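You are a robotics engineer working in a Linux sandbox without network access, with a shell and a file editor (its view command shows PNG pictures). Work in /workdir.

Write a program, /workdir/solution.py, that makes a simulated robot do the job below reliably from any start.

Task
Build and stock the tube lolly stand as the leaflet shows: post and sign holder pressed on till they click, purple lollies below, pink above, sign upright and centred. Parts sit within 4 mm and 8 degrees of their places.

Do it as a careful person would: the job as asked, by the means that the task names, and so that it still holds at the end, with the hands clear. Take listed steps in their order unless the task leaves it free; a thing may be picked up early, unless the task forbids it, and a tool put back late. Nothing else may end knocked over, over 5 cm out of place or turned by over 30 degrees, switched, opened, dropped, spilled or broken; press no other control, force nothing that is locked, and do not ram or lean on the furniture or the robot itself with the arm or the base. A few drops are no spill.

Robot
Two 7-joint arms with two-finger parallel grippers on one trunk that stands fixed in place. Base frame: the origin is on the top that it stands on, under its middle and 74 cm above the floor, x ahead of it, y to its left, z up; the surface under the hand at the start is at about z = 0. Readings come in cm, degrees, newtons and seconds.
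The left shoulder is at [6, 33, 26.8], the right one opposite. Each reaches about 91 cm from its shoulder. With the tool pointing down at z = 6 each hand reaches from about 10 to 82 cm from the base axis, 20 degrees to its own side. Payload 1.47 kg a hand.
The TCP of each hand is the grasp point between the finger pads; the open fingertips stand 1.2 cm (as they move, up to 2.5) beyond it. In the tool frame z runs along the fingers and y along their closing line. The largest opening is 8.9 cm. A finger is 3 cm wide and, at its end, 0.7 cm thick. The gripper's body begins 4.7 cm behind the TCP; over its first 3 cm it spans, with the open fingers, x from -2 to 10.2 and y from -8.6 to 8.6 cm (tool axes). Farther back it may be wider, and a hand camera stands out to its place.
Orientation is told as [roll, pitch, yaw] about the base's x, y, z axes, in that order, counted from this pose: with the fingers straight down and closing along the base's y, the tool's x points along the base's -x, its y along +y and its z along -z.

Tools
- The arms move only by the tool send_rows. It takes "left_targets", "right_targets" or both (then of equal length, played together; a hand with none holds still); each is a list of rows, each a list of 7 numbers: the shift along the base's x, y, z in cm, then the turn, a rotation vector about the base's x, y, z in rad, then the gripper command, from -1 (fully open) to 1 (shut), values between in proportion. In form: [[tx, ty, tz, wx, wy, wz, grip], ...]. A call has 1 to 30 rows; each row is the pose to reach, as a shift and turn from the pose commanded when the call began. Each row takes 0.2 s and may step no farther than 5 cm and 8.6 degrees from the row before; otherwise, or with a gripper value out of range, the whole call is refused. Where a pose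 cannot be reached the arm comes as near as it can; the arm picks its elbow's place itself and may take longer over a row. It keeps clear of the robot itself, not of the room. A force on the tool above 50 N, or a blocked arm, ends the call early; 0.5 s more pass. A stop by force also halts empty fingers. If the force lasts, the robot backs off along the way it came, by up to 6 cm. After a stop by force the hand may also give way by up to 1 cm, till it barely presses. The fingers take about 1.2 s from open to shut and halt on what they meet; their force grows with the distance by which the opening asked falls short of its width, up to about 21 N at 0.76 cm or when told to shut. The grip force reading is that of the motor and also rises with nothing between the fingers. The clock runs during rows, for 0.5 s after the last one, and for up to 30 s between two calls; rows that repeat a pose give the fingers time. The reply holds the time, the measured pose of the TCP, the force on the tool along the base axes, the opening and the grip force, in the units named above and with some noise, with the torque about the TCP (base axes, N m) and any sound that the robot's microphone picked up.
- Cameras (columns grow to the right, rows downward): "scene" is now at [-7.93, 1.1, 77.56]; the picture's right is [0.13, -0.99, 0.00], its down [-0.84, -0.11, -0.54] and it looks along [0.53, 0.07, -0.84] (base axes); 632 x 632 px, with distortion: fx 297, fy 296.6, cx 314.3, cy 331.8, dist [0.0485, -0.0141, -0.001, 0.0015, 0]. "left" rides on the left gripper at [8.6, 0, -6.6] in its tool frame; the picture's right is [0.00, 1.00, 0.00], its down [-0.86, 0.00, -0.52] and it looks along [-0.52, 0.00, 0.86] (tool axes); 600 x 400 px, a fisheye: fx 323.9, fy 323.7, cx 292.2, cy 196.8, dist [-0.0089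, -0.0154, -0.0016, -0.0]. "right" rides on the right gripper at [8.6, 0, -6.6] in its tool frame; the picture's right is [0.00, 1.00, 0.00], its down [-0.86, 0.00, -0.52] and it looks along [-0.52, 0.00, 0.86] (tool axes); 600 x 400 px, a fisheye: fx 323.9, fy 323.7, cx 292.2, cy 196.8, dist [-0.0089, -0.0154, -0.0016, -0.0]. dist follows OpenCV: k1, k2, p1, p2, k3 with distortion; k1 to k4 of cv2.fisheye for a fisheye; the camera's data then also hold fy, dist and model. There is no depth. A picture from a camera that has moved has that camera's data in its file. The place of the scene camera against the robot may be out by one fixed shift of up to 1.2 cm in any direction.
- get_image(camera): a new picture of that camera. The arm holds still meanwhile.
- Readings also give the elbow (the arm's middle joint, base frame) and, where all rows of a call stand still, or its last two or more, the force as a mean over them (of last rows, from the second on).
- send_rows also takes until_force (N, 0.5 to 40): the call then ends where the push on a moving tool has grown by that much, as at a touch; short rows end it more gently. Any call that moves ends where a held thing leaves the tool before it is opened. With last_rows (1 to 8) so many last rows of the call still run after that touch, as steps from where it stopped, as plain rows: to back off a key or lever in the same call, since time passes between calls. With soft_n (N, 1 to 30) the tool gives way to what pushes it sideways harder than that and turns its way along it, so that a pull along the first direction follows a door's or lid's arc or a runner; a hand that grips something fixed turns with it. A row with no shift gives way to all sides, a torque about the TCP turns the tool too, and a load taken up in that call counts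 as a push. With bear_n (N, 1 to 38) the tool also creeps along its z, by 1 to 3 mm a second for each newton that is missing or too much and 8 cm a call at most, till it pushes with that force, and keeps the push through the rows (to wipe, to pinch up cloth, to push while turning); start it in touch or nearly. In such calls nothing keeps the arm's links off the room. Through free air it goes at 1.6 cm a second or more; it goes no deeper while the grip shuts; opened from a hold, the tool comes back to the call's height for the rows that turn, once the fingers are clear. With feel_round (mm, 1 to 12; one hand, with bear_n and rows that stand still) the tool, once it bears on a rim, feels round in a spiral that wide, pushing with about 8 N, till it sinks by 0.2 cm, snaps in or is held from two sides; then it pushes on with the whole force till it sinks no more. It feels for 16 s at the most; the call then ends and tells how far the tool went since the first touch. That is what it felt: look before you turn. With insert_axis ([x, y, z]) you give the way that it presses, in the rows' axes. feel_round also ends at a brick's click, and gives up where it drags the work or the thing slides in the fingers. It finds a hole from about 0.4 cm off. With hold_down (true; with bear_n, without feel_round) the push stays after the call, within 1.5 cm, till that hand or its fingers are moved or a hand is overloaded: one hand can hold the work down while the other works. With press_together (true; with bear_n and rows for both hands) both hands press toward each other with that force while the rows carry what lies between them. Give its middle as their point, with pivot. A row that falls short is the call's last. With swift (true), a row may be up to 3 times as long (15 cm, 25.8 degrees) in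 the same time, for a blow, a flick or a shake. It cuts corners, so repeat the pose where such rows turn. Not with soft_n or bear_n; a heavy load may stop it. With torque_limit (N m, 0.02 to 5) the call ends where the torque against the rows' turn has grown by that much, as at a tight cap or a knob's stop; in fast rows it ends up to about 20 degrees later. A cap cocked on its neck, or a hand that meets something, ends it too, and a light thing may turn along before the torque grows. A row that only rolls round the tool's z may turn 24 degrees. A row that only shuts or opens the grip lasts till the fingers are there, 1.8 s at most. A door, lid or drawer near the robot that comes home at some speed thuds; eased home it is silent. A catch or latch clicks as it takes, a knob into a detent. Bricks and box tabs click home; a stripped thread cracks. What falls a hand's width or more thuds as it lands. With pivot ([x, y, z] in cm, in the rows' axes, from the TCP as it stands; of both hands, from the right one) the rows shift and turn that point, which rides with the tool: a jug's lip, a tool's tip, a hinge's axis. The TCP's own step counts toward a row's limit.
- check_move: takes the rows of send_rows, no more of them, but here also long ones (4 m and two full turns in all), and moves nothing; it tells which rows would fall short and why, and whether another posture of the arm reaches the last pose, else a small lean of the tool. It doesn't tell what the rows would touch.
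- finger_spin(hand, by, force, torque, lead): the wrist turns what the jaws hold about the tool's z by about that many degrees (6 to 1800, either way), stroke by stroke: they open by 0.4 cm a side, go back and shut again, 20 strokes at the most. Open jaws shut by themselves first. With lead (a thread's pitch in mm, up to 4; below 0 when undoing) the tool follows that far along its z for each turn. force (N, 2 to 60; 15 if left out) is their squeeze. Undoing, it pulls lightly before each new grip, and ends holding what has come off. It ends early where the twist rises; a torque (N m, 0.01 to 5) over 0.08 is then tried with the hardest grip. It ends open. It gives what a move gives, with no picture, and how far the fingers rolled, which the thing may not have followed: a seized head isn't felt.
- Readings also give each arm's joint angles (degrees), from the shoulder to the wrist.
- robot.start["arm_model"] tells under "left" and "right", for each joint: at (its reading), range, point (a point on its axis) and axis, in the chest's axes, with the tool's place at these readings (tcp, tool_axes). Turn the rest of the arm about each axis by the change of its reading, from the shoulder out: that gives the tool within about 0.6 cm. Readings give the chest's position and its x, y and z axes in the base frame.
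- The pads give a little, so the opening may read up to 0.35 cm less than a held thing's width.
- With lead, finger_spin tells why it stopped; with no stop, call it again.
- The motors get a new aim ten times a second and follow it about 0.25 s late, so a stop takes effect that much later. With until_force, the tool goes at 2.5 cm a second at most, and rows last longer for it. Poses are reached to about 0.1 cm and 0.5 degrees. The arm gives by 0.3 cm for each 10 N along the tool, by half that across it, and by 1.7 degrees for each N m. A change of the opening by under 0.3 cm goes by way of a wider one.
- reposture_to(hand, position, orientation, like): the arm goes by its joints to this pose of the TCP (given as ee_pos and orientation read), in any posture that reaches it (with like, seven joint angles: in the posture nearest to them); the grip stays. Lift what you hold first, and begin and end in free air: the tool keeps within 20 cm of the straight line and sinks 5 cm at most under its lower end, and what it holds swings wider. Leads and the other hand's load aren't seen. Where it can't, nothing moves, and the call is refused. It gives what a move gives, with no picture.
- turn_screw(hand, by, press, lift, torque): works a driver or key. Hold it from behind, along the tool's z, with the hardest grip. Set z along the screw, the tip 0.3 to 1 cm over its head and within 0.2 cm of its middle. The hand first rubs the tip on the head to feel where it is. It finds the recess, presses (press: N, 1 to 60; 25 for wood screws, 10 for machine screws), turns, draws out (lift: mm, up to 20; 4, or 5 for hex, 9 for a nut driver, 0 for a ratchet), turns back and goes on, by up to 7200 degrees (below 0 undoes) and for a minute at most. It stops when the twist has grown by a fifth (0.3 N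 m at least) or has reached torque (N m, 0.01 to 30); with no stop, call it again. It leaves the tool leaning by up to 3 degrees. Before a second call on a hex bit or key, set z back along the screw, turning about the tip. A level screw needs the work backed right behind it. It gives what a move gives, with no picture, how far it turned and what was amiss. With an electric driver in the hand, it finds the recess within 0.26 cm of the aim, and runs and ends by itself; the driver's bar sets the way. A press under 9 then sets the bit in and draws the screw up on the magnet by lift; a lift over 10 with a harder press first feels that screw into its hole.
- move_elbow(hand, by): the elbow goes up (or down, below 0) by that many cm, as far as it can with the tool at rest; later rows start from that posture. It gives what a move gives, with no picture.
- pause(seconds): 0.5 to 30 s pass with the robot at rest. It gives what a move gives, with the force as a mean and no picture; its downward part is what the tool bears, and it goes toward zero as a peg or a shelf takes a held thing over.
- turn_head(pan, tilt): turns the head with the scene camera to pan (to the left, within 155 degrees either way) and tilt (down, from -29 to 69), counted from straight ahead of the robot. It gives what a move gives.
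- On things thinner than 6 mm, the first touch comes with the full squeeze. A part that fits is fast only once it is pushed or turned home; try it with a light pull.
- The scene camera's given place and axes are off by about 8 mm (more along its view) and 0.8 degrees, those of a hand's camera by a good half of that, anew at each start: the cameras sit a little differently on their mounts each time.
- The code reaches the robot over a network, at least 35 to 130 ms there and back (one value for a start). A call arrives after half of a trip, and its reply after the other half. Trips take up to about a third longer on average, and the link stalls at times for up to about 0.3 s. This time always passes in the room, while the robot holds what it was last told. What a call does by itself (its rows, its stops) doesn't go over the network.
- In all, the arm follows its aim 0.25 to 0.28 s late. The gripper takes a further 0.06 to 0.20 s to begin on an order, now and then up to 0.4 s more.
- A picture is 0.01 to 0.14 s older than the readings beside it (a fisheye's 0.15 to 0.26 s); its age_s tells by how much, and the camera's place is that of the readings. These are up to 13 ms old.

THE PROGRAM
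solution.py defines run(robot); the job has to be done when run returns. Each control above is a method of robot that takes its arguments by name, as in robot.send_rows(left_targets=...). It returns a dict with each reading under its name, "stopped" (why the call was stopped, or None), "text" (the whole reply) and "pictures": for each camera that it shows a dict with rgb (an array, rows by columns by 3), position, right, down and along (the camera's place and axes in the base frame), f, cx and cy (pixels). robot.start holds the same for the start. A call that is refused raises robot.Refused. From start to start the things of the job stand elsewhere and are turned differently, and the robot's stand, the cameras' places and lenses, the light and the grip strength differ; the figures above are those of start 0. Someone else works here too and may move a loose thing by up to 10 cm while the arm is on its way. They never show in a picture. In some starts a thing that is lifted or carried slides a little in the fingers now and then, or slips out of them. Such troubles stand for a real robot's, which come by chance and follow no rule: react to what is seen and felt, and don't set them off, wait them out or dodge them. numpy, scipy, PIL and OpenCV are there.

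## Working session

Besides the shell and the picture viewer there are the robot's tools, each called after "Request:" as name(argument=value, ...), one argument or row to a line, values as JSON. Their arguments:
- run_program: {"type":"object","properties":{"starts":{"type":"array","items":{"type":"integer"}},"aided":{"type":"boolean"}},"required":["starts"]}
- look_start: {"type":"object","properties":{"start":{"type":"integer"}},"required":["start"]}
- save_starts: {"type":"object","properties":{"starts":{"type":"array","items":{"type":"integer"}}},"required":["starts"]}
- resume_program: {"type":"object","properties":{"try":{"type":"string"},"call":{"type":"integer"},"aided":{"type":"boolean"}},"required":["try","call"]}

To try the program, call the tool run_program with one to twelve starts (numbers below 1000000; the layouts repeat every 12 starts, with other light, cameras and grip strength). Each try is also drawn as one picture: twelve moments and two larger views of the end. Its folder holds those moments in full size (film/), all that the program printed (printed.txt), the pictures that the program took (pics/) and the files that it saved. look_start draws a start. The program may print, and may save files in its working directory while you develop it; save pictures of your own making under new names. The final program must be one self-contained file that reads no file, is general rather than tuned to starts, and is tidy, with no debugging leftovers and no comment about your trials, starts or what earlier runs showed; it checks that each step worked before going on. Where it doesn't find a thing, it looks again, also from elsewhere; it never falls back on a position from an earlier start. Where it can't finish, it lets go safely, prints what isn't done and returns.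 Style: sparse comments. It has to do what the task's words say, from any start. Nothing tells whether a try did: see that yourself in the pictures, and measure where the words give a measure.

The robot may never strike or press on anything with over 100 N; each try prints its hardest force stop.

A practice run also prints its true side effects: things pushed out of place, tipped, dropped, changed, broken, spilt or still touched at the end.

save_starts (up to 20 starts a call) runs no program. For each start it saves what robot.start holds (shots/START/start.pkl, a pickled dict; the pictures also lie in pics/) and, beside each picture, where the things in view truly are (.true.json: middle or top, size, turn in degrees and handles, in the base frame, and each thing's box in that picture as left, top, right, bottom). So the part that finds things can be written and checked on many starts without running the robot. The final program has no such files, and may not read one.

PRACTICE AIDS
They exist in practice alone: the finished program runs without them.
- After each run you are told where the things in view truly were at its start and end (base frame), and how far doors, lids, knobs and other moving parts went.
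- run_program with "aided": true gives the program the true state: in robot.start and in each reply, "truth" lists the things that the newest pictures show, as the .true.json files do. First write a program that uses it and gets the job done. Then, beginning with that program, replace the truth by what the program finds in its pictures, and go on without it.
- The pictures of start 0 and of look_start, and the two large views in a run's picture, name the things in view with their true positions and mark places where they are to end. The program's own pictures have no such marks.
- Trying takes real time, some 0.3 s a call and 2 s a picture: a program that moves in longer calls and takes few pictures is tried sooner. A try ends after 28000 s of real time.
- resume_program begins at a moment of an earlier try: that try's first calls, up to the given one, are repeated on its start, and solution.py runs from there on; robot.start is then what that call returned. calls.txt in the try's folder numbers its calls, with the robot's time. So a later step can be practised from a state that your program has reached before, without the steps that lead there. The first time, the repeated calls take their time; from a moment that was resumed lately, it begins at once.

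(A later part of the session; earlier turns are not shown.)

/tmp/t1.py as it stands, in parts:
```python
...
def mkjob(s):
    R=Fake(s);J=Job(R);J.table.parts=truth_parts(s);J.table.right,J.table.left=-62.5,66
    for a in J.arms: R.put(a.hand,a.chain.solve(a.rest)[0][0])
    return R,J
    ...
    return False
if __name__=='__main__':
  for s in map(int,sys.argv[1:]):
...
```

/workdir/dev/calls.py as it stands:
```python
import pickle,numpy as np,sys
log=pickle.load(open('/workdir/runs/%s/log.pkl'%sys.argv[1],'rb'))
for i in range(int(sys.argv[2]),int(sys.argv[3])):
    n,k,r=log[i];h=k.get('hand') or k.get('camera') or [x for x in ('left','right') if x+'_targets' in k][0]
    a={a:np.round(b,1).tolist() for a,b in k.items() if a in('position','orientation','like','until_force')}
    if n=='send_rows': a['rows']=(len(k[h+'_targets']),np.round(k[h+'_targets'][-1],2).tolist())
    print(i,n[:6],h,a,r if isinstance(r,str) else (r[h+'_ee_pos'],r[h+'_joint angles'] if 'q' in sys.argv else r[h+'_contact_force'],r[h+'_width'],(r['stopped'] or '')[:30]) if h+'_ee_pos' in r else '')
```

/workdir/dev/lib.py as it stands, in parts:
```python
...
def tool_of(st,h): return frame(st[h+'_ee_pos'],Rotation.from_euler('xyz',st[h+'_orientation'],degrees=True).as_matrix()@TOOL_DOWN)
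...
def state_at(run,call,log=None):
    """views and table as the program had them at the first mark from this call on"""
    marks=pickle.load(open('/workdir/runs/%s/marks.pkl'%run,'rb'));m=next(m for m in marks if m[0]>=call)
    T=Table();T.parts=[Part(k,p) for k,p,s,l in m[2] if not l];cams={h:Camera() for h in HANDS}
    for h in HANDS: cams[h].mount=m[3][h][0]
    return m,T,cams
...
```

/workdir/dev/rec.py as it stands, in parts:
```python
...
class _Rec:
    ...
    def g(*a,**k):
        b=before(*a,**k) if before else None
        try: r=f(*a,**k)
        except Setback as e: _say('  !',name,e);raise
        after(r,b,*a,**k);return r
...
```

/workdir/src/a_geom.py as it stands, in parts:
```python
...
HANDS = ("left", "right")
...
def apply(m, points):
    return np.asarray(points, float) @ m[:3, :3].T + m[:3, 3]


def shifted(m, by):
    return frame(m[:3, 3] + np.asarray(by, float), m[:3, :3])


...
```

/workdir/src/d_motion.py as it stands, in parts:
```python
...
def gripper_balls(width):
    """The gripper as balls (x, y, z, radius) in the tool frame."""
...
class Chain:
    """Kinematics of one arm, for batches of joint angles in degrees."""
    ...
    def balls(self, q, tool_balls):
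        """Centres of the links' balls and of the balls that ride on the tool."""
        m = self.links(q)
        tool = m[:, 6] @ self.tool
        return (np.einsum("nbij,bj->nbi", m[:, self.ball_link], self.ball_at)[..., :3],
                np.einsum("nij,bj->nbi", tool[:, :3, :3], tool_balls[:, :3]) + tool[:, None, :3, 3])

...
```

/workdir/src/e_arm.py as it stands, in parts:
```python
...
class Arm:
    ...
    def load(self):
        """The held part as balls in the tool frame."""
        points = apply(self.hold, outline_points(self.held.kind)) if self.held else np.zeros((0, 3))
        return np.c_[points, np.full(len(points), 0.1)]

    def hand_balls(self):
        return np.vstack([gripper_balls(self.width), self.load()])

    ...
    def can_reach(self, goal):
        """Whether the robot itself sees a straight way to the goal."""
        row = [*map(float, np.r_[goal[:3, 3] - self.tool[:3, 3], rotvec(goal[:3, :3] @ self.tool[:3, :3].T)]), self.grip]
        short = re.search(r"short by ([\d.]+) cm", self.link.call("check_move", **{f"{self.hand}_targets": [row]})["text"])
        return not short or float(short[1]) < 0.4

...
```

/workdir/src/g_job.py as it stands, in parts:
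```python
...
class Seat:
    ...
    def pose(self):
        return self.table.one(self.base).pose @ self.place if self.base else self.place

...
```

Request:
run_program(
  starts=[12,13,14,15,16,17,18,19,20,21,22,23],
  aided=true,
)

```text
start 12: the program ran to its end; ended at 1390 s after 419 calls; force stops 0; side effects: none; picture: runs/020_start12/film.png
truly, at the start (base frame, cm): weighted stand foot middle [36.8, -4.1, 1.9], turned 82.0 degrees; upper tier middle [35.0, 17.2, 1.2], turned 46.0 degrees; stand sign middle [20.5, -8.8, 5.1], turned -68.0 degrees; purple tube lolly middle [30.7, 51.3, 4.0], turned -66.0 degrees; purple tube lolly middle [48.6, 39.6, 4.0], turned -71.0 degrees; purple tube lolly middle [22.3, 19.3, 4.0], turned 115.0 degrees; purple tube lolly middle [46.8, 28.1, 4.0], turned 18.0 degrees; pink tube lolly middle [14.6, -18.0, 4.0], turned 124.0 degrees; pink tube lolly middle [31.0, -16.5, 4.0], turned 3.0 degrees; pink tube lolly middle [20.2, -16.9, 4.0], turned 93.0 degrees; pink tube lolly middle [37.7, -36.1, 4.0], turned -101.0 degrees; stand post middle [19.4, 11.4, 8.2], turned -108.0 degrees; leaflet middle [59.6, 10.8, 13.3], turned -90.0 degrees; grape lolly tray middle [33.0, 39.0, 1.1], turned -90.0 degrees; sign rest middle [20.5, -8.8, 1.0], turned -68.0 degrees; strawberry lolly tray middle [33.0, -25.0, 1.1], turned -90.0 degrees
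truly, at the end (base frame, cm): weighted stand foot middle [36.8, -4.1, 1.9], turned 82.0 degrees; upper tier middle [36.8, -4.2, 13.8], turned -98.0 degrees; stand sign middle [36.7, -4.2, 25.9], turned -98.0 degrees; purple tube lolly middle [30.3, -3.3, 5.8], turned -149.0 degrees; purple tube lolly middle [37.8, 2.4, 5.8], turned -125.0 degrees; purple tube lolly middle [35.9, -10.7, 5.8], turned 123.0 degrees; purple tube lolly middle [43.3, -5.0, 5.8], turned 26.0 degrees; pink tube lolly middle [34.4, -0.9, 17.0], turned 71.0 degrees; pink tube lolly middle [40.1, -1.7, 17.0], turned 9.0 degrees; pink tube lolly middle [39.3, -7.4, 17.0], turned 175.0 degrees; pink tube lolly middle [33.6, -6.6, 17.0], turned -80.0 degrees; stand post middle [36.8, -4.1, 9.4], turned -98.0 degrees; sign holder middle [36.8, -4.1, 19.1], turned -98.0 degrees; grape lolly tray middle [33.0, 39.0, 1.1], turned -90.0 degrees; strawberry lolly tray middle [33.0, -25.0, 1.1], turned -90.0 degrees; leaflet middle [59.6, 10.8, 13.3], turned -90.0 degrees
The stand is built and stocked.
calls 420, real 2779 s, cpu 232 s

start 13: the program ran to its end; ended at 1638 s after 543 calls; force stops 0; side effects: none; picture: runs/020_start13/film.png
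truly, at the start (base frame, cm): weighted stand foot middle [35.8, 6.4, 1.9], turned -90.0 degrees; upper tier middle [34.1, 23.3, 1.2], turned -98.0 degrees; stand sign middle [29.3, -8.8, 5.1], turned -123.0 degrees; purple tube lolly middle [19.4, 18.9, 4.0], turned 9.0 degrees; purple tube lolly middle [38.9, 50.4, 4.0], turned 110.0 degrees; purple tube lolly middle [13.8, 43.5, 4.0], turned 22.0 degrees; purple tube lolly middle [6.8, 12.1, 4.0], turned 19.0 degrees; pink tube lolly middle [48.2, -19.1, 4.0], turned -57.0 degrees; pink tube lolly middle [35.5, -33.9, 4.4], turned 132.0 degrees; pink tube lolly middle [29.3, -22.8, 4.4], turned -167.0 degrees; pink tube lolly middle [26.5, -16.5, 4.0], turned -11.0 degrees; stand post middle [20.3, 10.2, 8.2], turned -83.0 degrees; sign holder middle [23.6, -4.0, 0.8], turned 176.0 degrees; leaflet middle [57.8, 14.1, 13.3], turned -91.0 degrees; grape lolly tray middle [33.0, 39.0, 1.1], turned -90.0 degrees; sign rest middle [29.3, -8.9, 1.0], turned -123.0 degrees
truly, at the end (base frame, cm): weighted stand foot middle [35.8, 6.4, 1.9], turned -90.0 degrees; upper tier middle [35.8, 6.5, 13.8], turned 89.0 degrees; stand sign middle [35.6, 6.4, 25.9], turned -90.0 degrees; purple tube lolly middle [35.8, -0.1, 5.8], turned -6.0 degrees; purple tube lolly middle [35.9, 13.1, 5.8], turned 19.0 degrees; purple tube lolly middle [42.4, 6.3, 5.8], turned -113.0 degrees; purple tube lolly middle [29.2, 6.5, 5.8], turned 18.0 degrees; pink tube lolly middle [32.9, 3.6, 17.0], turned -32.0 degrees; pink tube lolly middle [38.7, 3.5, 17.0], turned 101.0 degrees; pink tube lolly middle [32.9, 9.5, 17.0], turned 28.0 degrees; pink tube lolly middle [38.8, 9.4, 17.0], turned 93.0 degrees; stand post middle [35.8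, 6.4, 9.4], turned -91.0 degrees; sign holder middle [35.7, 6.4, 19.1], turned -90.0 degrees; strawberry lolly tray middle [33.6, -29.0, 1.1], turned -101.0 degrees; leaflet middle [57.8, 14.1, 13.3], turned -91.0 degrees; grape lolly tray middle [33.0, 39.0, 1.1], turned -90.0 degrees
Setback: the left hand was stopped on its way: stopped in row 8 (left hand): the force on the tool changed by as much as was asked; the commanded pose now lies on the row's line, as far along as the tool got.
The stand is built and stocked.
calls 544, real 3707 s, cpu 381 s

start 14: the program ran to its end; ended at 3011 s after 920 calls; force stops 0; side effects: pressed on wallx+ with the arm or base; picture: runs/020_start14/film.png
truly, at the start (base frame, cm): weighted stand foot middle [35.1, 10.8, 1.9], turned -93.0 degrees; upper tier middle [24.6, 28.4, 1.2], turned -79.0 degrees; stand sign middle [22.2, -6.0, 5.1], turned -91.0 degrees; purple tube lolly middle [39.0, 24.0, 4.0], turned -86.0 degrees; purple tube lolly middle [12.8, 24.4, 4.0], turned -122.0 degrees; purple tube lolly middle [52.7, 31.3, 4.0], turned 41.0 degrees; purple tube lolly middle [44.7, 54.0, 4.0], turned 117.0 degrees; pink tube lolly middle [14.5, 0.4, 4.0], turned -29.0 degrees; pink tube lolly middle [15.5, -13.9, 4.0], turned 21.0 degrees; pink tube lolly middle [39.2, -9.5, 4.0], turned -131.0 degrees; pink tube lolly middle [23.5, -16.8, 4.0], turned -7.0 degrees; stand post middle [18.5, 15.8, 8.2], turned -94.0 degrees; sign holder middle [31.0, -3.1, 3.9], turned 98.0 degrees; leaflet middle [56.4, 4.4, 13.3], turned -90.0 degrees; grape lolly tray middle [33.0, 44.0, 1.1], turned -90.0 degrees; strawberry lolly tray middle [36.6, -17.4, 1.1], turned -104.0 degrees
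truly, at the end (base frame, cm): weighted stand foot middle [35.1, 10.8, 1.9], turned -93.0 degrees; upper tier middle [35.1, 10.8, 13.8], turned 87.0 degrees; stand sign middle [22.2, -6.0, 5.1], turned -91.0 degrees; purple tube lolly middle [28.6, 11.0, 5.8], turned -119.0 degrees; purple tube lolly middle [34.9, 4.2, 5.8], turned -155.0 degrees; purple tube lolly middle [41.8, 10.5, 5.8], turned -82.0 degrees; purple tube lolly middle [35.5, 17.4, 5.8], turned 53.0 degrees; pink tube lolly middle [32.4, 13.9, 17.0], turned -77.0 degrees; pink tube lolly middle [15.5, -13.9, 4.0], turned 21.0 degrees; pink tube lolly middle [32.1, 8.1, 17.0], turned -134.0 degrees; pink tube lolly middle [23.5, -16.8, 4.0], turned -7.0 degrees; stand post middle [35.1, 10.8, 9.4], turned -93.0 degrees; sign holder middle [35.1, 10.8, 19.0], turned 87.0 degrees; grape lolly tray middle [33.0, 44.0, 1.1], turned -90.0 degrees; strawberry lolly tray middle [36.6, -17.4, 1.1], turned -104.0 degrees
Setback: the right arm did not get to its posture: stopped (right hand): the arm was blocked (forearm on something outside); the commanded pose is now the measured one.
Setback: the right arm did not get to its posture: stopped (right hand): the arm was blocked (forearm on something outside); the commanded pose is now the measured one.
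Setback: the right arm did not get to its posture: stopped (right hand): the arm was blocked (forearm on something outside); the commanded pose is now the measured one.
Setback: the right arm did not get to its posture: stopped (right hand): the arm was blocked (forearm on something outside); the commanded pose is now the measured one.
Setback: the right arm did not get to its posture: stopped (right hand): the arm was blocked (forearm on something outside); the commanded pose is now the measured one.
Setback: the right arm did not get to its posture: stopped (right hand): the arm was blocked (forearm on something outside); the commanded pose is now the measured one.
Setback: the right arm did not get to its posture: stopped (right hand): the arm was blocked (forearm on something outside); the commanded pose is now the measured one.
Setback: the right arm did not get to its posture: stopped (right hand): the arm was blocked (forearm on something outside); the commanded pose is now the measured one.
Setback: the right arm did not get to its posture: stopped (right hand): the arm was blocked (forearm on something outside); the commanded pose is now the measured one.
Setback: the right arm did not get to its posture: stopped (right hand): the arm was blocked (forearm on something outside); the commanded pose is now the measured one.
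Setback: the right arm did not get to its posture: stopped (right hand): the arm was blocked (forearm on something outside); the commanded pose is now the measured one.
Setback: the right arm did not get to its posture: stopped (right hand): the arm was blocked (forearm on something outside); the commanded pose is now the measured one.
Setback: the right arm did not get to its posture: stopped (right hand): the arm was blocked (forearm on something outside); the commanded pose is now the measured one.
Setback: the right arm did not get to its posture: stopped (right hand): the arm was blocked (forearm on something outside); the commanded pose is now the measured one.
Not done: pink, pink, sign
calls 921, real 5385 s, cpu 449 s

start 15: the program ran to its end; ended at 1691 s after 513 calls; force stops 0; side effects: none; picture: runs/020_start15/film.png
truly, at the start (base frame, cm): weighted stand foot middle [36.8, 5.2, 1.9], turned -97.0 degrees; upper tier middle [17.4, 23.2, 1.2], turned 96.0 degrees; stand sign middle [16.3, -14.7, 5.1], turned -63.0 degrees; purple tube lolly middle [54.4, 40.1, 4.0], turned -158.0 degrees; purple tube lolly middle [15.2, 13.3, 4.0], turned 74.0 degrees; purple tube lolly middle [31.8, 32.3, 4.4], turned -62.0 degrees; purple tube lolly middle [33.8, 19.6, 4.0], turned 64.0 degrees; pink tube lolly middle [50.0, -23.4, 4.0], turned 96.0 degrees; pink tube lolly middle [45.5, -28.9, 4.0], turned -65.0 degrees; pink tube lolly middle [37.4, -10.2, 4.0], turned 164.0 degrees; pink tube lolly middle [33.7, -16.1, 4.0], turned -132.0 degrees; stand post middle [21.8, 6.5, 8.2], turned -91.0 degrees; sign holder middle [14.3, -4.8, 3.9], turned 36.0 degrees; grape lolly tray middle [37.3, 30.8, 1.1], turned -89.0 degrees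; leaflet middle [59.2, 3.6, 13.3], turned -94.0 degrees; parts block middle [21.8, 3.0, 1.3], turned -91.0 degrees
truly, at the end (base frame, cm): weighted stand foot middle [36.8, 5.2, 1.9], turned -97.0 degrees; upper tier middle [36.9, 5.2, 13.8], turned 85.0 degrees; stand sign middle [36.9, 5.3, 25.8], turned -97.0 degrees; purple tube lolly middle [36.1, -1.3, 5.8], turned 76.0 degrees; purple tube lolly middle [30.3, 6.0, 5.8], turned 22.0 degrees; purple tube lolly middle [43.4, 4.4, 5.8], turned -99.0 degrees; purple tube lolly middle [37.6, 11.7, 5.8], turned 117.0 degrees; pink tube lolly middle [34.3, 8.3, 17.0], turned 150.0 degrees; pink tube lolly middle [39.5, 2.0, 17.0], turned -133.0 degrees; pink tube lolly middle [40.0, 7.9, 17.0], turned -141.0 degrees; pink tube lolly middle [33.7, 2.6, 17.0], turned -152.0 degrees; stand post middle [36.8, 5.2, 9.4], turned -96.0 degrees; sign holder middle [36.9, 5.2, 19.0], turned 83.0 degrees; grape lolly tray middle [37.3, 30.8, 1.1], turned -89.0 degrees; strawberry lolly tray middle [33.0, -30.0, 1.1], turned -90.0 degrees
Setback: the fingers shut to 0.0 cm on the tier part.
The stand is built and stocked.
calls 514, real 3211 s, cpu 275 s

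start 16: the simulator could not run this start; take another

start 17: the program ran to its end; ended at 1572 s after 496 calls; force stops 0; side effects: none; picture: runs/020_start17/film.png
truly, at the start (base frame, cm): weighted stand foot middle [37.4, 5.3, 1.9], turned -82.0 degrees; upper tier middle [25.0, 24.3, 1.2], turned -92.0 degrees; stand sign middle [21.2, -15.0, 5.1], turned -91.0 degrees; purple tube lolly middle [46.1, 28.6, 4.0], turned 133.0 degrees; purple tube lolly middle [8.7, 19.2, 4.0], turned -125.0 degrees; purple tube lolly middle [42.2, 22.3, 4.0], turned -62.0 degrees; purple tube lolly middle [34.3, 21.3, 4.0], turned 108.0 degrees; pink tube lolly middle [40.1, -9.1, 4.0], turned -176.0 degrees; pink tube lolly middle [34.5, -7.7, 4.0], turned 3.0 degrees; pink tube lolly middle [23.3, -3.9, 4.0], turned 44.0 degrees; pink tube lolly middle [25.3, -35.9, 4.0], turned -159.0 degrees; stand post middle [17.8, 10.2, 8.2], turned -77.0 degrees; sign holder middle [10.4, -5.2, 3.9], turned -163.0 degrees; grape lolly tray middle [33.0, 39.0, 1.1], turned -90.0 degrees; leaflet middle [59.7, 9.2, 13.3], turned -91.0 degrees; sign rest middle [21.2, -15.0, 1.0], turned -91.0 degrees
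truly, at the end (base frame, cm): weighted stand foot middle [37.5, 5.3, 1.9], turned -82.0 degrees; upper tier middle [37.4, 5.3, 13.8], turned -79.0 degrees; stand sign middle [37.5, 5.3, 25.8], turned -82.0 degrees; purple tube lolly middle [36.6, 11.8, 5.8], turned 51.0 degrees; purple tube lolly middle [44.0, 6.3, 5.8], turned 18.0 degrees; purple tube lolly middle [31.0, 4.4, 5.8], turned -97.0 degrees; purple tube lolly middle [38.4, -1.2, 5.8], turned 116.0 degrees; pink tube lolly middle [40.9, 3.0, 17.0], turned -166.0 degrees; pink tube lolly middle [34.1, 7.6, 17.0], turned 121.0 degrees; pink tube lolly middle [35.2, 2.0, 17.0], turned -6.0 degrees; pink tube lolly middle [39.7, 8.8, 17.0], turned -105.0 degrees; stand post middle [37.5, 5.3, 9.4], turned -82.0 degrees; sign holder middle [37.5, 5.3, 19.0], turned 98.0 degrees; grape lolly tray middle [33.0, 39.0, 1.1], turned -90.0 degrees; strawberry lolly tray middle [33.0, -25.0, 1.1], turned -90.0 degrees; leaflet middle [59.7, 9.2, 13.3], turned -91.0 degrees
The stand is built and stocked.
calls 497, real 3344 s, cpu 306 s

start 18: the program ran to its end; ended at 1484 s after 430 calls; force stops 0; side effects: none; picture: runs/020_start18/film.png
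truly, at the start (base frame, cm): weighted stand foot middle [35.7, 1.4, 1.9], turned 94.0 degrees; upper tier middle [35.9, 19.0, 1.2], turned -86.0 degrees; stand sign middle [19.8, -8.0, 5.1], turned -85.0 degrees; purple tube lolly middle [25.0, 27.0, 4.0], turned 69.0 degrees; purple tube lolly middle [13.2, 25.9, 4.0], turned -121.0 degrees; purple tube lolly middle [45.0, 31.3, 4.0], turned 2.0 degrees; purple tube lolly middle [20.5, 42.7, 4.0], turned 96.0 degrees; pink tube lolly middle [22.9, -19.1, 4.0], turned -123.0 degrees; pink tube lolly middle [44.1, -14.5, 4.0], turned -27.0 degrees; pink tube lolly middle [49.3, -31.6, 4.0], turned 40.0 degrees; stand post middle [18.9, 9.7, 8.2], turned -71.0 degrees; sign holder middle [23.2, 17.9, 3.9], turned -82.0 degrees; leaflet middle [58.5, 3.2, 13.3], turned -92.0 degrees; grape lolly tray middle [33.0, 39.0, 1.1], turned -90.0 degrees; strawberry lolly tray middle [33.0, -25.0, 1.1], turned -90.0 degrees; sign rest middle [19.8, -8.0, 1.0], turned -85.0 degrees
truly, at the end (base frame, cm): weighted stand foot middle [35.7, 1.4, 1.9], turned 94.0 degrees; upper tier middle [35.7, 1.4, 13.8], turned 93.0 degrees; stand sign middle [35.8, 1.5, 25.8], turned -86.0 degrees; purple tube lolly middle [29.2, 1.0, 5.8], turned 13.0 degrees; purple tube lolly middle [36.1, -5.2, 5.8], turned -162.0 degrees; purple tube lolly middle [35.3, 7.9, 5.8], turned -38.0 degrees; purple tube lolly middle [42.4, 1.8, 5.8], turned 11.0 degrees; pink tube lolly middle [38.5, 4.5, 17.0], turned -14.0 degrees; pink tube lolly middle [38.8, -1.3, 17.0], turned -116.0 degrees; pink tube lolly middle [33.0, -1.6, 17.0], turned 76.0 degrees; pink tube lolly middle [32.6, 4.2, 17.0], turned 46.0 degrees; stand post middle [35.7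, 1.4, 9.4], turned -86.0 degrees; sign holder middle [35.7, 1.4, 19.0], turned -86.0 degrees; grape lolly tray middle [33.0, 39.0, 1.1], turned -90.0 degrees; strawberry lolly tray middle [33.0, -25.0, 1.1], turned -90.0 degrees
The stand is built and stocked.
calls 431, real 3007 s, cpu 241 s

start 19: the program ran to its end; ended at 3123 s after 1000 calls; force stops 0; side effects: none; picture: runs/020_start19/film.png
truly, at the start (base frame, cm): weighted stand foot middle [39.5, 4.4, 1.9], turned -3.0 degrees; upper tier middle [38.0, 22.4, 1.2], turned 177.0 degrees; stand sign middle [13.3, 2.7, 5.1], turned -98.0 degrees; purple tube lolly middle [39.2, 38.0, 4.4], turned 35.0 degrees; purple tube lolly middle [51.6, 37.8, 4.0], turned 59.0 degrees; purple tube lolly middle [9.9, 25.6, 4.0], turned -162.0 degrees; purple tube lolly middle [32.0, 54.0, 4.0], turned -80.0 degrees; pink tube lolly middle [20.8, -11.9, 4.0], turned 109.0 degrees; pink tube lolly middle [27.2, 1.0, 4.0], turned 80.0 degrees; pink tube lolly middle [14.9, -13.5, 4.0], turned -56.0 degrees; pink tube lolly middle [27.4, -12.5, 4.0], turned -94.0 degrees; stand post middle [16.8, 20.1, 8.2], turned -60.0 degrees; sign holder middle [24.3, 8.5, 1.7], turned -58.0 degrees; grape lolly tray middle [35.8, 39.4, 1.1], turned -91.0 degrees; strawberry lolly tray middle [33.0, -25.0, 1.1], turned -90.0 degrees; gumball refill box middle [57.0, 79.0, 5.0], turned -98.0 degrees
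truly, at the end (base frame, cm): weighted stand foot middle [39.5, 4.4, 1.9], turned -3.0 degrees; upper tier middle [38.0, 22.4, 1.2], turned 177.0 degrees; stand sign middle [13.3, 2.7, 5.1], turned -98.0 degrees; purple tube lolly middle [32.9, 4.8, 5.8], turned 62.0 degrees; purple tube lolly middle [39.2, -2.1, 5.8], turned -35.0 degrees; purple tube lolly middle [9.9, 25.6, 4.0], turned -162.0 degrees; purple tube lolly middle [39.8, 11.1, 5.8], turned -148.0 degrees; pink tube lolly middle [20.8, -11.9, 4.0], turned 109.0 degrees; pink tube lolly middle [27.2, 1.0, 4.0], turned 80.0 degrees; pink tube lolly middle [14.9, -13.5, 4.0], turned -56.0 degrees; pink tube lolly middle [27.4, -12.5, 4.0], turned -94.0 degrees; stand post middle [42.5, -31.8, 1.3], turned -11.0 degrees; sign holder middle [24.3, 8.4, 1.7], turned -59.0 degrees; strawberry lolly tray middle [33.0, -25.0, 1.1], turned -90.0 degrees; grape lolly tray middle [35.8, 39.4, 1.1], turned -91.0 degrees
Setback: the purple slipped out of the fingers.
Setback: no way was found to grasp the purple part.
Setback: no way was found to grasp the purple part.
Setback: the post slipped out of the fingers.
RuntimeError: call limit
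calls 1001, real 5333 s, cpu 457 s

start 20: the program ran to its end; ended at 1637 s after 519 calls; force stops 0; side effects: none; picture: runs/020_start20/film.png
truly, at the start (base frame, cm): weighted stand foot middle [39.3, -5.7, 1.9], turned -86.0 degrees; upper tier middle [13.4, 19.2, 1.2], turned -12.0 degrees; stand sign middle [11.6, -14.1, 5.1], turned -86.0 degrees; purple tube lolly middle [42.3, 7.1, 4.0], turned 139.0 degrees; purple tube lolly middle [51.9, 38.3, 4.0], turned 41.0 degrees; purple tube lolly middle [44.1, 14.4, 4.0], turned 100.0 degrees; purple tube lolly middle [37.1, 7.5, 4.0], turned -16.0 degrees; pink tube lolly middle [24.9, -11.7, 4.0], turned -74.0 degrees; pink tube lolly middle [32.8, -22.7, 4.0], turned -56.0 degrees; pink tube lolly middle [37.1, -51.0, 4.0], turned -114.0 degrees; pink tube lolly middle [21.8, -38.3, 4.0], turned -151.0 degrees; stand post middle [20.1, 6.1, 8.2], turned -129.0 degrees; sign holder middle [22.5, -17.7, 3.9], turned -73.0 degrees; strawberry lolly tray middle [33.0, -35.0, 1.1], turned -90.0 degrees; leaflet middle [61.4, -8.1, 13.3], turned -91.0 degrees; parts block middle [17.9, 3.3, 1.3], turned -129.0 degrees
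truly, at the end (base frame, cm): weighted stand foot middle [39.3, -5.7, 1.9], turned -86.0 degrees; upper tier middle [39.3, -5.7, 13.8], turned 95.0 degrees; stand sign middle [39.4, -5.5, 25.8], turned -86.0 degrees; purple tube lolly middle [39.7, -12.2, 5.8], turned 128.0 degrees; purple tube lolly middle [45.8, -5.3, 5.8], turned -17.0 degrees; purple tube lolly middle [38.9, 0.9, 5.8], turned 90.0 degrees; purple tube lolly middle [32.8, -6.1, 5.8], turned -43.0 degrees; pink tube lolly middle [36.2, -3.1, 17.0], turned -173.0 degrees; pink tube lolly middle [42.4, -8.4, 17.0], turned -96.0 degrees; pink tube lolly middle [36.6, -8.8, 17.0], turned -51.0 degrees; pink tube lolly middle [41.9, -2.5, 17.0], turned -101.0 degrees; stand post middle [39.3, -5.7, 9.4], turned -86.0 degrees; sign holder middle [39.3, -5.7, 19.0], turned -86.0 degrees; strawberry lolly tray middle [33.0, -35.0, 1.1], turned -90.0 degrees; grape lolly tray middle [33.0, 29.0, 1.1], turned -90.0 degrees; leaflet middle [61.4, -8.1, 13.3], turned -91.0 degrees
Setback: the purple slipped out of the fingers.
The stand is built and stocked.
calls 520, real 3144 s, cpu 256 s

start 21: the program ran to its end; ended at 1430 s after 432 calls; force stops 0; side effects: none; picture: runs/020_start21/film.png
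truly, at the start (base frame, cm): weighted stand foot middle [33.6, 3.1, 1.9], turned -90.0 degrees; upper tier middle [15.6, 17.6, 1.2], turned -59.0 degrees; stand sign middle [16.0, -13.9, 5.1], turned -76.0 degrees; purple tube lolly middle [28.3, 44.9, 4.0], turned 146.0 degrees; purple tube lolly middle [16.4, 36.4, 4.0], turned -135.0 degrees; purple tube lolly middle [8.1, 43.8, 4.0], turned 160.0 degrees; purple tube lolly middle [27.0, 22.1, 4.0], turned -43.0 degrees; pink tube lolly middle [20.1, -4.1, 4.0], turned -31.0 degrees; pink tube lolly middle [24.1, -17.3, 4.0], turned 42.0 degrees; pink tube lolly middle [4.7, -15.8, 4.0], turned -3.0 degrees; pink tube lolly middle [29.2, -33.9, 4.4], turned 150.0 degrees; stand post middle [13.0, 4.2, 8.2], turned -90.0 degrees; sign holder middle [29.4, -15.8, 3.9], turned 163.0 degrees; leaflet middle [55.6, -1.6, 13.3], turned -89.0 degrees; grape lolly tray middle [28.0, 34.0, 1.1], turned -90.0 degrees; sign rest middle [16.0, -13.9, 1.0], turned -76.0 degrees
truly, at the end (base frame, cm): weighted stand foot middle [33.6, 3.1, 1.9], turned -90.0 degrees; upper tier middle [33.6, 3.0, 13.8], turned -91.0 degrees; stand sign middle [33.7, 3.0, 25.8], turned -90.0 degrees; purple tube lolly middle [33.7, 9.6, 5.8], turned 11.0 degrees; purple tube lolly middle [40.3, 3.1, 5.8], turned 132.0 degrees; purple tube lolly middle [33.7, -3.6, 5.8], turned 85.0 degrees; purple tube lolly middle [27.1, 3.1, 5.8], turned -73.0 degrees; pink tube lolly middle [30.7, 0.2, 17.0], turned -93.0 degrees; pink tube lolly middle [36.5, 0.1, 17.0], turned -20.0 degrees; pink tube lolly middle [36.5, 5.9, 17.0], turned 1.0 degrees; pink tube lolly middle [30.7, 6.0, 17.0], turned -60.0 degrees; stand post middle [33.6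, 3.1, 9.4], turned -90.0 degrees; sign holder middle [33.7, 3.1, 19.0], turned -90.0 degrees; strawberry lolly tray middle [34.5, -34.0, 1.1], turned -120.0 degrees; grape lolly tray middle [28.0, 34.0, 1.1], turned -90.0 degrees
The stand is built and stocked.
calls 433, real 2872 s, cpu 222 s

start 22: the program ran to its end; ended at 1507 s after 448 calls; force stops 0; side effects: none; picture: runs/020_start22/film.png
truly, at the start (base frame, cm): weighted stand foot middle [40.5, 1.0, 1.9], turned 0.0 degrees; upper tier middle [36.4, 20.7, 1.2], turned -93.0 degrees; stand sign middle [21.9, -12.3, 5.1], turned -84.0 degrees; purple tube lolly middle [20.3, 27.3, 4.0], turned 2.0 degrees; purple tube lolly middle [25.9, 23.5, 4.0], turned -78.0 degrees; purple tube lolly middle [45.8, 37.4, 4.0], turned 176.0 degrees; purple tube lolly middle [22.8, 49.9, 4.0], turned 73.0 degrees; pink tube lolly middle [31.1, -17.6, 4.0], turned 175.0 degrees; pink tube lolly middle [44.0, -13.2, 4.0], turned 102.0 degrees; pink tube lolly middle [27.7, -6.3, 4.0], turned -20.0 degrees; pink tube lolly middle [44.5, -31.1, 4.0], turned -41.0 degrees; stand post middle [22.6, 9.7, 8.2], turned -109.0 degrees; sign holder middle [13.7, 18.4, 3.9], turned -149.0 degrees; leaflet middle [61.4, 5.7, 13.3], turned -90.0 degrees; grape lolly tray middle [33.0, 39.0, 1.1], turned -90.0 degrees; parts block middle [21.5, 6.4, 1.3], turned -109.0 degrees
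truly, at the end (base frame, cm): weighted stand foot middle [40.5, 1.0, 1.9], turned 0.0 degrees; upper tier middle [40.5, 1.0, 13.8], turned 180.0 degrees; stand sign middle [40.6, 1.2, 25.8], turned 0.0 degrees; purple tube lolly middle [40.5, -5.6, 5.8], turned -28.0 degrees; purple tube lolly middle [47.2, 1.0, 5.8], turned -122.0 degrees; purple tube lolly middle [34.0, 1.0, 5.8], turned 131.0 degrees; purple tube lolly middle [40.6, 7.6, 5.8], turned -2.0 degrees; pink tube lolly middle [43.4, 3.9, 17.0], turned -155.0 degrees; pink tube lolly middle [43.4, -1.9, 17.0], turned -108.0 degrees; pink tube lolly middle [37.6, 3.9, 17.0], turned 99.0 degrees; pink tube lolly middle [37.6, -1.9, 17.0], turned 19.0 degrees; stand post middle [40.5, 1.0, 9.4], turned 0.0 degrees; sign holder middle [40.5, 1.1, 19.0], turned 180.0 degrees; grape lolly tray middle [33.0, 39.0, 1.1], turned -90.0 degrees; strawberry lolly tray middle [33.9, -25.5, 1.1], turned -86.0 degrees
The stand is built and stocked.
calls 449, real 2916 s, cpu 213 s

start 23: the program ran to its end; ended at 1370 s after 419 calls; force stops 0; side effects: none; picture: runs/020_start23/film.png
truly, at the start (base frame, cm): weighted stand foot middle [35.3, 7.7, 1.9], turned -81.0 degrees; upper tier middle [14.6, 21.5, 1.2], turned 3.0 degrees; stand sign middle [23.2, -9.7, 5.1], turned -93.0 degrees; purple tube lolly middle [21.5, 40.1, 4.0], turned -33.0 degrees; purple tube lolly middle [34.6, 49.5, 4.0], turned -44.0 degrees; purple tube lolly middle [44.2, 20.9, 4.0], turned -128.0 degrees; purple tube lolly middle [33.1, 27.9, 4.0], turned -94.0 degrees; pink tube lolly middle [41.4, -16.3, 4.0], turned 129.0 degrees; pink tube lolly middle [41.4, -31.5, 4.4], turned -46.0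 degrees; pink tube lolly middle [14.6, -19.5, 4.0], turned -55.0 degrees; pink tube lolly middle [29.7, -10.7, 4.0], turned 81.0 degrees; stand post middle [16.2, 9.1, 8.2], turned -84.0 degrees; sign holder middle [13.2, -10.4, 3.9], turned 172.0 degrees; leaflet middle [59.7, -1.0, 13.3], turned -94.0 degrees; grape lolly tray middle [33.0, 39.0, 1.1], turned -90.0 degrees; sign rest middle [23.2, -9.7, 1.0], turned -93.0 degrees
truly, at the end (base frame, cm): weighted stand foot middle [35.4, 7.7, 1.9], turned -81.0 degrees; upper tier middle [35.4, 7.7, 13.8], turned -80.0 degrees; stand sign middle [35.4, 7.8, 25.8], turned -81.0 degrees; purple tube lolly middle [36.4, 1.1, 5.8], turned -99.0 degrees; purple tube lolly middle [28.9, 6.7, 5.8], turned 175.0 degrees; purple tube lolly middle [41.9, 8.7, 5.8], turned -135.0 degrees; purple tube lolly middle [34.4, 14.2, 5.8], turned -130.0 degrees; pink tube lolly middle [33.0, 4.4, 17.0], turned 138.0 degrees; pink tube lolly middle [32.0, 10.2, 17.0], turned -66.0 degrees; pink tube lolly middle [37.8, 11.2, 17.0], turned -17.0 degrees; pink tube lolly middle [38.8, 5.3, 17.0], turned 59.0 degrees; stand post middle [35.4, 7.7, 9.4], turned -81.0 degrees; sign holder middle [35.4, 7.7, 19.0], turned 99.0 degrees; strawberry lolly tray middle [36.4, -27.9, 1.1], turned -98.0 degrees; grape lolly tray middle [33.0, 39.0, 1.1], turned -90.0 degrees
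The stand is built and stocked.
calls 420, real 2702 s, cpu 232 s
```

```bash
cd /workdir; grep -n "PICK\|STOCK\|!\|missing\|refused\|blocked" runs/020_start14/dev.txt | cut -c1-170 | head -24; python3 - <<'EOF'
import pickle,numpy as np
log=pickle.load(open('/workdir/runs/020_start14/log.pkl','rb'));n=0
for i,(nm,k,r) in enumerate(log):
    if isinstance(r,dict) and 'blocked' in str(r.get('stopped')):
        p=[l[2] for l in log[:i] if isinstance(l[2],dict) and 'clock' in l[2]][-1]
        print(i,np.round(k['like']),np.round(k['position']),'from',p['right_joint angles'],p['right_ee_pos'],'at',r['right_joint angles'],r['right_ee_pos'],r['right_elbow']);n+=1
        if n>2: break
EOF
```

```text
1:  74 STOCK 13 views; edges -47.0 72.5 [array([ 0.13,  0.16,  0.83, -0.12,  0.23,  0.25]), array([ 0.03,  0.11,  0.8 , -0.28,  0.25,  0.1 ])]
3:  74       missing [] empty 12
4:  74 PICK purple left [38.95 24.02  0.  ] lean 0 cost 0.0 pitch 0
11:  97 PICK purple left [44.73 54.07  0.  ] lean 0 cost 0.0 pitch 0
18: 124 PICK purple left [52.75 31.41  0.  ] lean 0 cost 1.6 pitch 0
25: 152 PICK purple left [12.75 24.41  0.  ] lean 0 cost 7.6 pitch 30
36: 175 PICK post left [18.54 15.91  0.8 ] lean 0 cost 0.8 pitch 0
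45: 197 PICK tier left [24.63 28.54  0.  ] lean 0 cost 5.2 pitch 30
48: 210   [refused reposture_to: it found no way there; nothing moved]
53: 245 PICK holder left [31.01 -3.12  0.  ] lean 0 cost 0.5 pitch 0
62: 270 PICK pink left [14.46  0.47  0.  ] lean 0 cost 1.2 pitch 0
73: 298 PICK pink right [39.17 -9.42  0.  ] lean 0 cost 2.2 pitch 0
87: 331 PICK pink left [ 15.55 -13.77   0.  ] lean 0 cost 2.4 pitch 0
88: 335   [reposture_to ['the right forearm leant on something, up to 65 N', 'hardest press of base, trunk or arm so far: 55 N', 'stops so far: 1', 'stopped (right hand):
89: 335   ! pick the right arm did not get to its posture: stopped (right hand): the arm was blocked (forearm on something outside); the commanded pose is now the measure
122: 380 STOCK 13 views; edges -47.0 72.5 
124: 380       missing [] empty 3
125: 380 PICK pink left [ 15.55 -13.77   0.  ] lean 0 cost 2.4 pitch 0
126: 381   [reposture_to ['the right forearm leant on something, up to 218 N', 'hardest press of base, trunk or arm so far: 193 N', 'stops so far: 2', 'stopped (right han
127: 381   ! pick the right arm did not get to its posture: stopped (right hand): the arm was blocked (forearm on something outside); the commanded pose is now the measur
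159: 425 STOCK 13 views; edges -47.0 72.5 
161: 425       missing [] empty 3
162: 425 PICK pink left [ 15.55 -13.77   0.  ] lean 0 cost 2.4 pitch 0
163: 426   [reposture_to ['the right forearm leant on something, up to 82 N', 'hardest press of base, trunk or arm so far: 193 N', 'stops so far: 3', 'stopped (right hand
335 [ 85. -12. -84.  96.  -1. 104.   2.] [ 45. -35.  35.] from [9.4, -23.1, -7.0, 111.1, -2.9, 92.0, 3.1] [41.02, -33.09, 39.94] at [14.9, -20.1, -14.4, 108.6, -0.9, 93.8, 0.8] [41.65, -33.65, 39.41] [1.32, -35.39, 56.05]
381 [ 85. -12. -84.  96.  -1. 104.   1.] [ 45. -34.  35.] from [9.8, -23.3, -7.2, 111.1, -2.8, 92.2, 2.8] [40.86, -32.92, 39.98] at [15.3, -19.9, -15.2, 108.3, -0.7, 94.5, 0.5] [41.47, -33.88, 39.31] [1.36, -35.72, 55.96]
426 [ 84. -12. -83.  96.  -1. 103.   1.] [ 45. -34.  35.] from [8.2, -23.1, -6.0, 111.2, -2.3, 91.9, 2.7] [40.96, -32.93, 39.93] at [14.9, -19.9, -14.7, 108.5, -0.3, 94.0, 0.6] [41.65, -33.55, 39.3] [1.58, -35.44, 56.3]
```

```bash
cd /workdir && grep -v "base \|hover\|hold " runs/020_start19/dev.txt | cut -c1-170 | sed -n 12,62p
```

```text
 114       tray  [ 32.96 -24.71   0.  ] lean 0 err[-0.04  0.29  0.   -0.33  0.  ]
 114       purple  [40.12 10.64  2.04] lean 0 err[ 0.12 -0.06  0.14  0.   -6.  ]
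 114       holder  [11.2  -1.5   1.01] lean 81 err[-11.98  -6.32  -0.07 -37.5   -0.1 ]
 114       missing [] empty 12
 114 PICK purple left [40.12 10.64  2.04] lean 0 cost 0.0 pitch 0
 123    picked True w 2.18
 133    push True off [-0.01  0.01  0.09] F [-1.9  1.9  5.6]
 137    placed True seat err[-0.02 -0.01  0.    0.    0.  ] sup [0.78 0.83] n174
 137 PICK purple left [39.15 38.03  0.4 ] lean 0 cost 0.2 pitch 0
 147    picked True w 2.17
 156    push True off [-0.07 -0.08 -0.17] F [-3.  -1.1  3. ]
 160    placed True seat err[0.06 0.04 0.   0.   0.  ] sup [0.82 0.85] n166
 160 PICK purple left [51.64 37.8   0.  ] lean 0 cost 0.4 pitch 0
 170    picked True w 2.19
 179    push True off [0.06 0.02 0.11] F [-1.3  1.5  4.1]
 183    placed True seat err[-0.09  0.    0.    0.    0.  ] sup [0.77 0.76] n185
 183 PICK post right [16.86 20.08  0.8 ] lean 0 cost 5.4 pitch 0
 200    picked True w 0.84
 220 STOCK 7 views; edges -52.0 66.0 
 220       tray  [ 32.96 -24.71   0.  ] lean 0 err[-0.04  0.29  0.   -0.33  0.  ]
 220       holder  [11.2  -1.5   1.01] lean 81 err[-11.98  -6.32  -0.07 -37.5   -0.1 ]
 220       missing [] empty 9
 228    push True off [0.06 0.1  0.01] F [ 0.  -1.7  3.7]
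 230    placed True  err[-0.04  0.08 -3.75  0.34  0.  ] sup [0.44 0.24] n207
 230 PICK post right [16.86 20.08  0.8 ] lean 0 cost 5.4 pitch 0
 246    picked True w 0.83
 249   [reposture_to ['heard: thud', 'stopped (right hand): the held thing left the tool']]
 285 STOCK 13 views; edges -52.0 66.0 
 285       post  [ 43.89 -24.56   1.18] lean 89 err[-0.04  0.03 -0.04 -0.12  0.43]
 285       holder  [11.2  -1.5   1.01] lean 81 err[-11.98  -6.22  -0.07 -36.5   -0.1 ]
 285       missing [] empty 9
 285 PICK purple left [ 9.86 25.63  0.  ] lean 0 cost 11.7 pitch 30
 289    picked False w 3.03
 289 PICK purple right [ 9.97 25.58  0.  ] lean 0 cost 14.9 pitch 30
 298    picked False w 3.02
 298 PICK purple right [ 9.92 25.62  0.  ] lean 0 cost 17.1 pitch 60
 307    picked False w 3.71
 307 PICK purple left [ 9.91 25.69  0.  ] lean 0 cost 17.7 pitch 30
 317    picked False w 3.0
 317 PICK purple right [ 9.94 25.6   0.  ] lean 0 cost 21.1 pitch 30
 326    picked False w 3.05
 326 PICK purple right [ 9.92 25.66  0.  ] lean 0 cost 23.2 pitch 60
 335    picked False w 3.73
 335 PICK purple left [ 9.9  25.72  0.  ] lean 0 cost 23.8 pitch 30
 345    picked False w 3.04
 345 PICK purple right [ 9.95 25.59  0.  ] lean 0 cost 27.0 pitch 30
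 354    picked False w 3.0
 354 PICK purple right [ 9.92 25.67  0.  ] lean 0 cost 29.2 pitch 60
 363    picked False w 3.66
 363 PICK purple left [ 9.94 25.69  0.  ] lean 0 cost 29.6 pitch 30
 373    picked False w 3.04
```

```bash
cd /workdir && cat > /tmp/a7.py <<'EOF'
exec(open('/tmp/t1.py').read().split("if __name__")[0])
import re
log=pickle.load(open('/workdir/runs/020_start19/log.pkl','rb'));n=0
for i,(nm,k,r) in enumerate(log):
    if isinstance(r,dict) and 'clock' in r: last=r
    if nm=='check_move' and 'every' not in r['text'] and n<7:
        h=[x for x in HANDS if x+'_targets' in k][0];row=np.array(k[h+'_targets'][0]);T=tool_of(last,h);P=shifted(T,row[:3]);b=gripper_balls(last[h+'_width']);p=apply(P,b[:,:3]);g=np.hypot(*(p[:,:2]-(6,33)).T)-b[:,3];j=g.argmin()
        print(i,h,P[:3,2],'%.2f'%g[j],p[j],last[h+'_joint angles'],re.sub(r'.*row 1: ','',r['text'])[:130]);n+=1
R,J=mkjob(2);a=J.arms[1]
for q in ([14.9,-20.1,-14.4,108.6,-0.9,93.8,0.8],[0,-23,0,111,0,92,0],Arm.TUCKED):
    c,_=a.chain.balls(np.array([q]),a.hand_balls());print((c[0,:,1]-Chain.LINKS[:,4]).round(1))
R,J=mkjob(7);m,T,c=state_at('020_start19',200);J.table.parts=T.parts;print(m[0],m[1],[(p.kind,p.pose[:3,3]) for p in T.parts if p.kind in('purple','post','block')])
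EOF
python3 /tmp/a7.py; python3 dev/calls.py 020_start19 195 204;  grep -v "base \|hover\|hold " runs/020_start19/dev.txt | cut -c1-170 | head -12
```

```text
289 left [-0.25  0.44 -0.87] 7.66 [11.31 26.99  6.68] [59.6, -35.7, 1.5, 162.9, 1.0, 82.9, 0.3] the arm would meet the robot's body; short by 0.4 cm and 0.0 degrees; no clear posture reaches the last pose from here; it does wi
298 right [-0.25  0.43 -0.87] 7.60 [11.26 27.02  6.66] [77.8, 10.5, 2.4, 127.0, 45.9, 26.0, 101.2] the arm would meet the robot's body; short by 0.4 cm and 0.0 degrees; no clear posture reaches the last pose from here; it does wi
307 right [-0.43  0.75 -0.5 ] 7.35 [11.41 27.51  7.5 ] [66.3, 13.7, 2.9, 135.0, 107.0, 44.1, -145.2] the arm would meet the robot's body; short by 0.7 cm and 0.0 degrees; no clear posture reaches the last pose from here)
317 left [-0.25  0.43 -0.87] 7.61 [11.26 27.01  6.67] [58.9, -35.9, 1.6, 163.1, 0.9, 82.8, -0.2] the arm would meet the robot's body; short by 0.4 cm and 0.0 degrees; no clear posture reaches the last pose from here; it does wi
326 right [-0.25  0.43 -0.87] 7.57 [11.26 27.07  6.65] [77.4, 10.5, 2.6, 127.1, 45.7, 26.2, 101.0] the arm would meet the robot's body; short by 0.7 cm and 0.0 degrees; no clear posture reaches the last pose from here; it does wi
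335 right [-0.44  0.75 -0.49] 7.31 [11.39 27.55  7.53] [66.3, 14.1, 2.5, 134.9, 107.0, 44.8, -145.7] the arm would meet the robot's body; short by 0.9 cm and 0.0 degrees; no clear posture reaches the last pose from here)
345 left [-0.25  0.43 -0.87] 7.64 [11.29 27.    6.66] [59.0, -36.0, 1.5, 163.1, 1.1, 82.8, -0.4] the arm would meet the robot's body; short by 0.4 cm and 0.0 degrees; no clear posture reaches the last pose from here; it does wi
[-38.5 -31.5 -30.5 -32.7 -37.8 -39.5 -40.1 -41.1 -47.8 -48.3 -47.1 -42.3 -40.4 -40.3 -37.3 -34.7 -41.3 -40.2 -39.6]
[-38.5 -31.3 -29.7 -31.4 -36.5 -37.8 -38.  -38.5 -45.2 -45.5 -44.2 -39.3 -37.5 -37.5 -34.6 -32.1 -38.8 -37.8 -37.5]
[-38.5 -44.9 -45.2 -44.  -39.4 -37.8 -38.  -38.5 -45.2 -45.5 -44.2 -39.3 -37.5 -37.5 -34.6 -32.1 -38.8 -37.8 -37.5]
200 picked [('post', array([16.8 , 20.13,  4.3 ])), ('block', array([18.64, 17.05,  0.  ])), ('purple', array([39.78, 11.09,  1.8 ])), ('purple', array([ 9.86, 25.63,  0.  ])), ('purple', array([39.11, -2.1 ,  1.8 ])), ('purple', array([32.96,  4.84,  1.8 ]))]
195 check_ right {} 
196 send_r right {'rows': (2, [-0.11, 0.13, -2.93, 0.0, 0.0, -0.05, 0.45])} ([16.8, 20.21, 18.32], [-0.1, -0.1, -0.2], 2.39, '')
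197 send_r right {'until_force': 4, 'rows': (9, [-0.01, -0.06, -4.14, -0.0, 0.0, -0.0, 0.45])} ([16.77, 20.09, 14.06], [0.2, 0.3, 0.3], 2.39, '')
198 send_r right {'rows': (1, [0.0, 0.0, 0.0, 0.0, 0.0, 0.0, 1.0])} ([16.76, 20.09, 14.08], [0.2, 0.3, 0.3], 0.84, '')
199 send_r right {'rows': (2, [0.0, 0.0, 0.0, 0.0, 0.0, 0.0, 1.0])} ([16.76, 20.09, 14.08], [-0.2, -0.1, -1.1], 0.84, '')
200 send_r right {'until_force': 10, 'rows': (7, [0.0, 0.0, 3.5, 0.0, 0.0, 0.0, 1.0])} ([16.8, 20.09, 17.58], [-0.3, 0.8, 0.2], 0.84, '')
201 send_r right {'rows': (4, [0.0, 0.0, 8.0, 0.0, 0.0, 0.0, 1.0])} ([16.7, 20.07, 25.61], [-0.1, 0.4, -0.2], 0.84, '')
202 repost right {'position': [41.0, -4.3, 34.2], 'orientation': [0.3, 0.7, 150.6], 'like': [37.2, -5.0, 2.4, 103.7, -0.6, 81.4, 69.1]} ([41.04, -4.33, 34.26], [1.0, -0.5, -0.5], 0.84, '')
203 repost right {'position': [41.0, -33.0, 40.0], 'orientation': [-0.0, 0.0, 180.0], 'like': [0.0, -22.9, 0.0, 111.0, 0.0, 91.9, 0.0]} ([40.98, -33.0, 40.01], [0.2, -0.6, 0.1], 0.84, '')
  71 STOCK 13 views; edges -52.0 66.0 [array([ 0.59, -0.25, -0.85, -0.02,  0.42, -0.07]), array([-0.32,  0.51,  0.27,  0.11, -0.07, -0.04])]
  71       post  [16.86 20.08  0.8 ] lean 0 err[ 0.06 -0.02 -0.05  4.34  0.  ]
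  71       tray  [ 32.96 -24.71   0.  ] lean 0 err[-0.04  0.29  0.   -0.33  0.  ]
  71       holder  [11.05 -1.52  1.07] lean 82 err[-12.08  -6.33  -0.09 -39.98   1.05]
  71       missing [] empty 12
  71 PICK purple left [32.04 53.98  0.  ] lean 0 cost 0.0 pitch 0
  80    picked True w 2.17
  83   [send_rows ['(left hand): the held thing left the tool']]
  84   ! place the purple slipped out of the fingers
 114 STOCK 13 views; edges -52.0 66.0 
 114       post  [16.86 20.08  0.8 ] lean 0 err[ 0.06 -0.02 -0.05  4.34  0.  ]
 114       tray  [ 32.96 -24.71   0.  ] lean 0 err[-0.04  0.29  0.   -0.33  0.  ]
```

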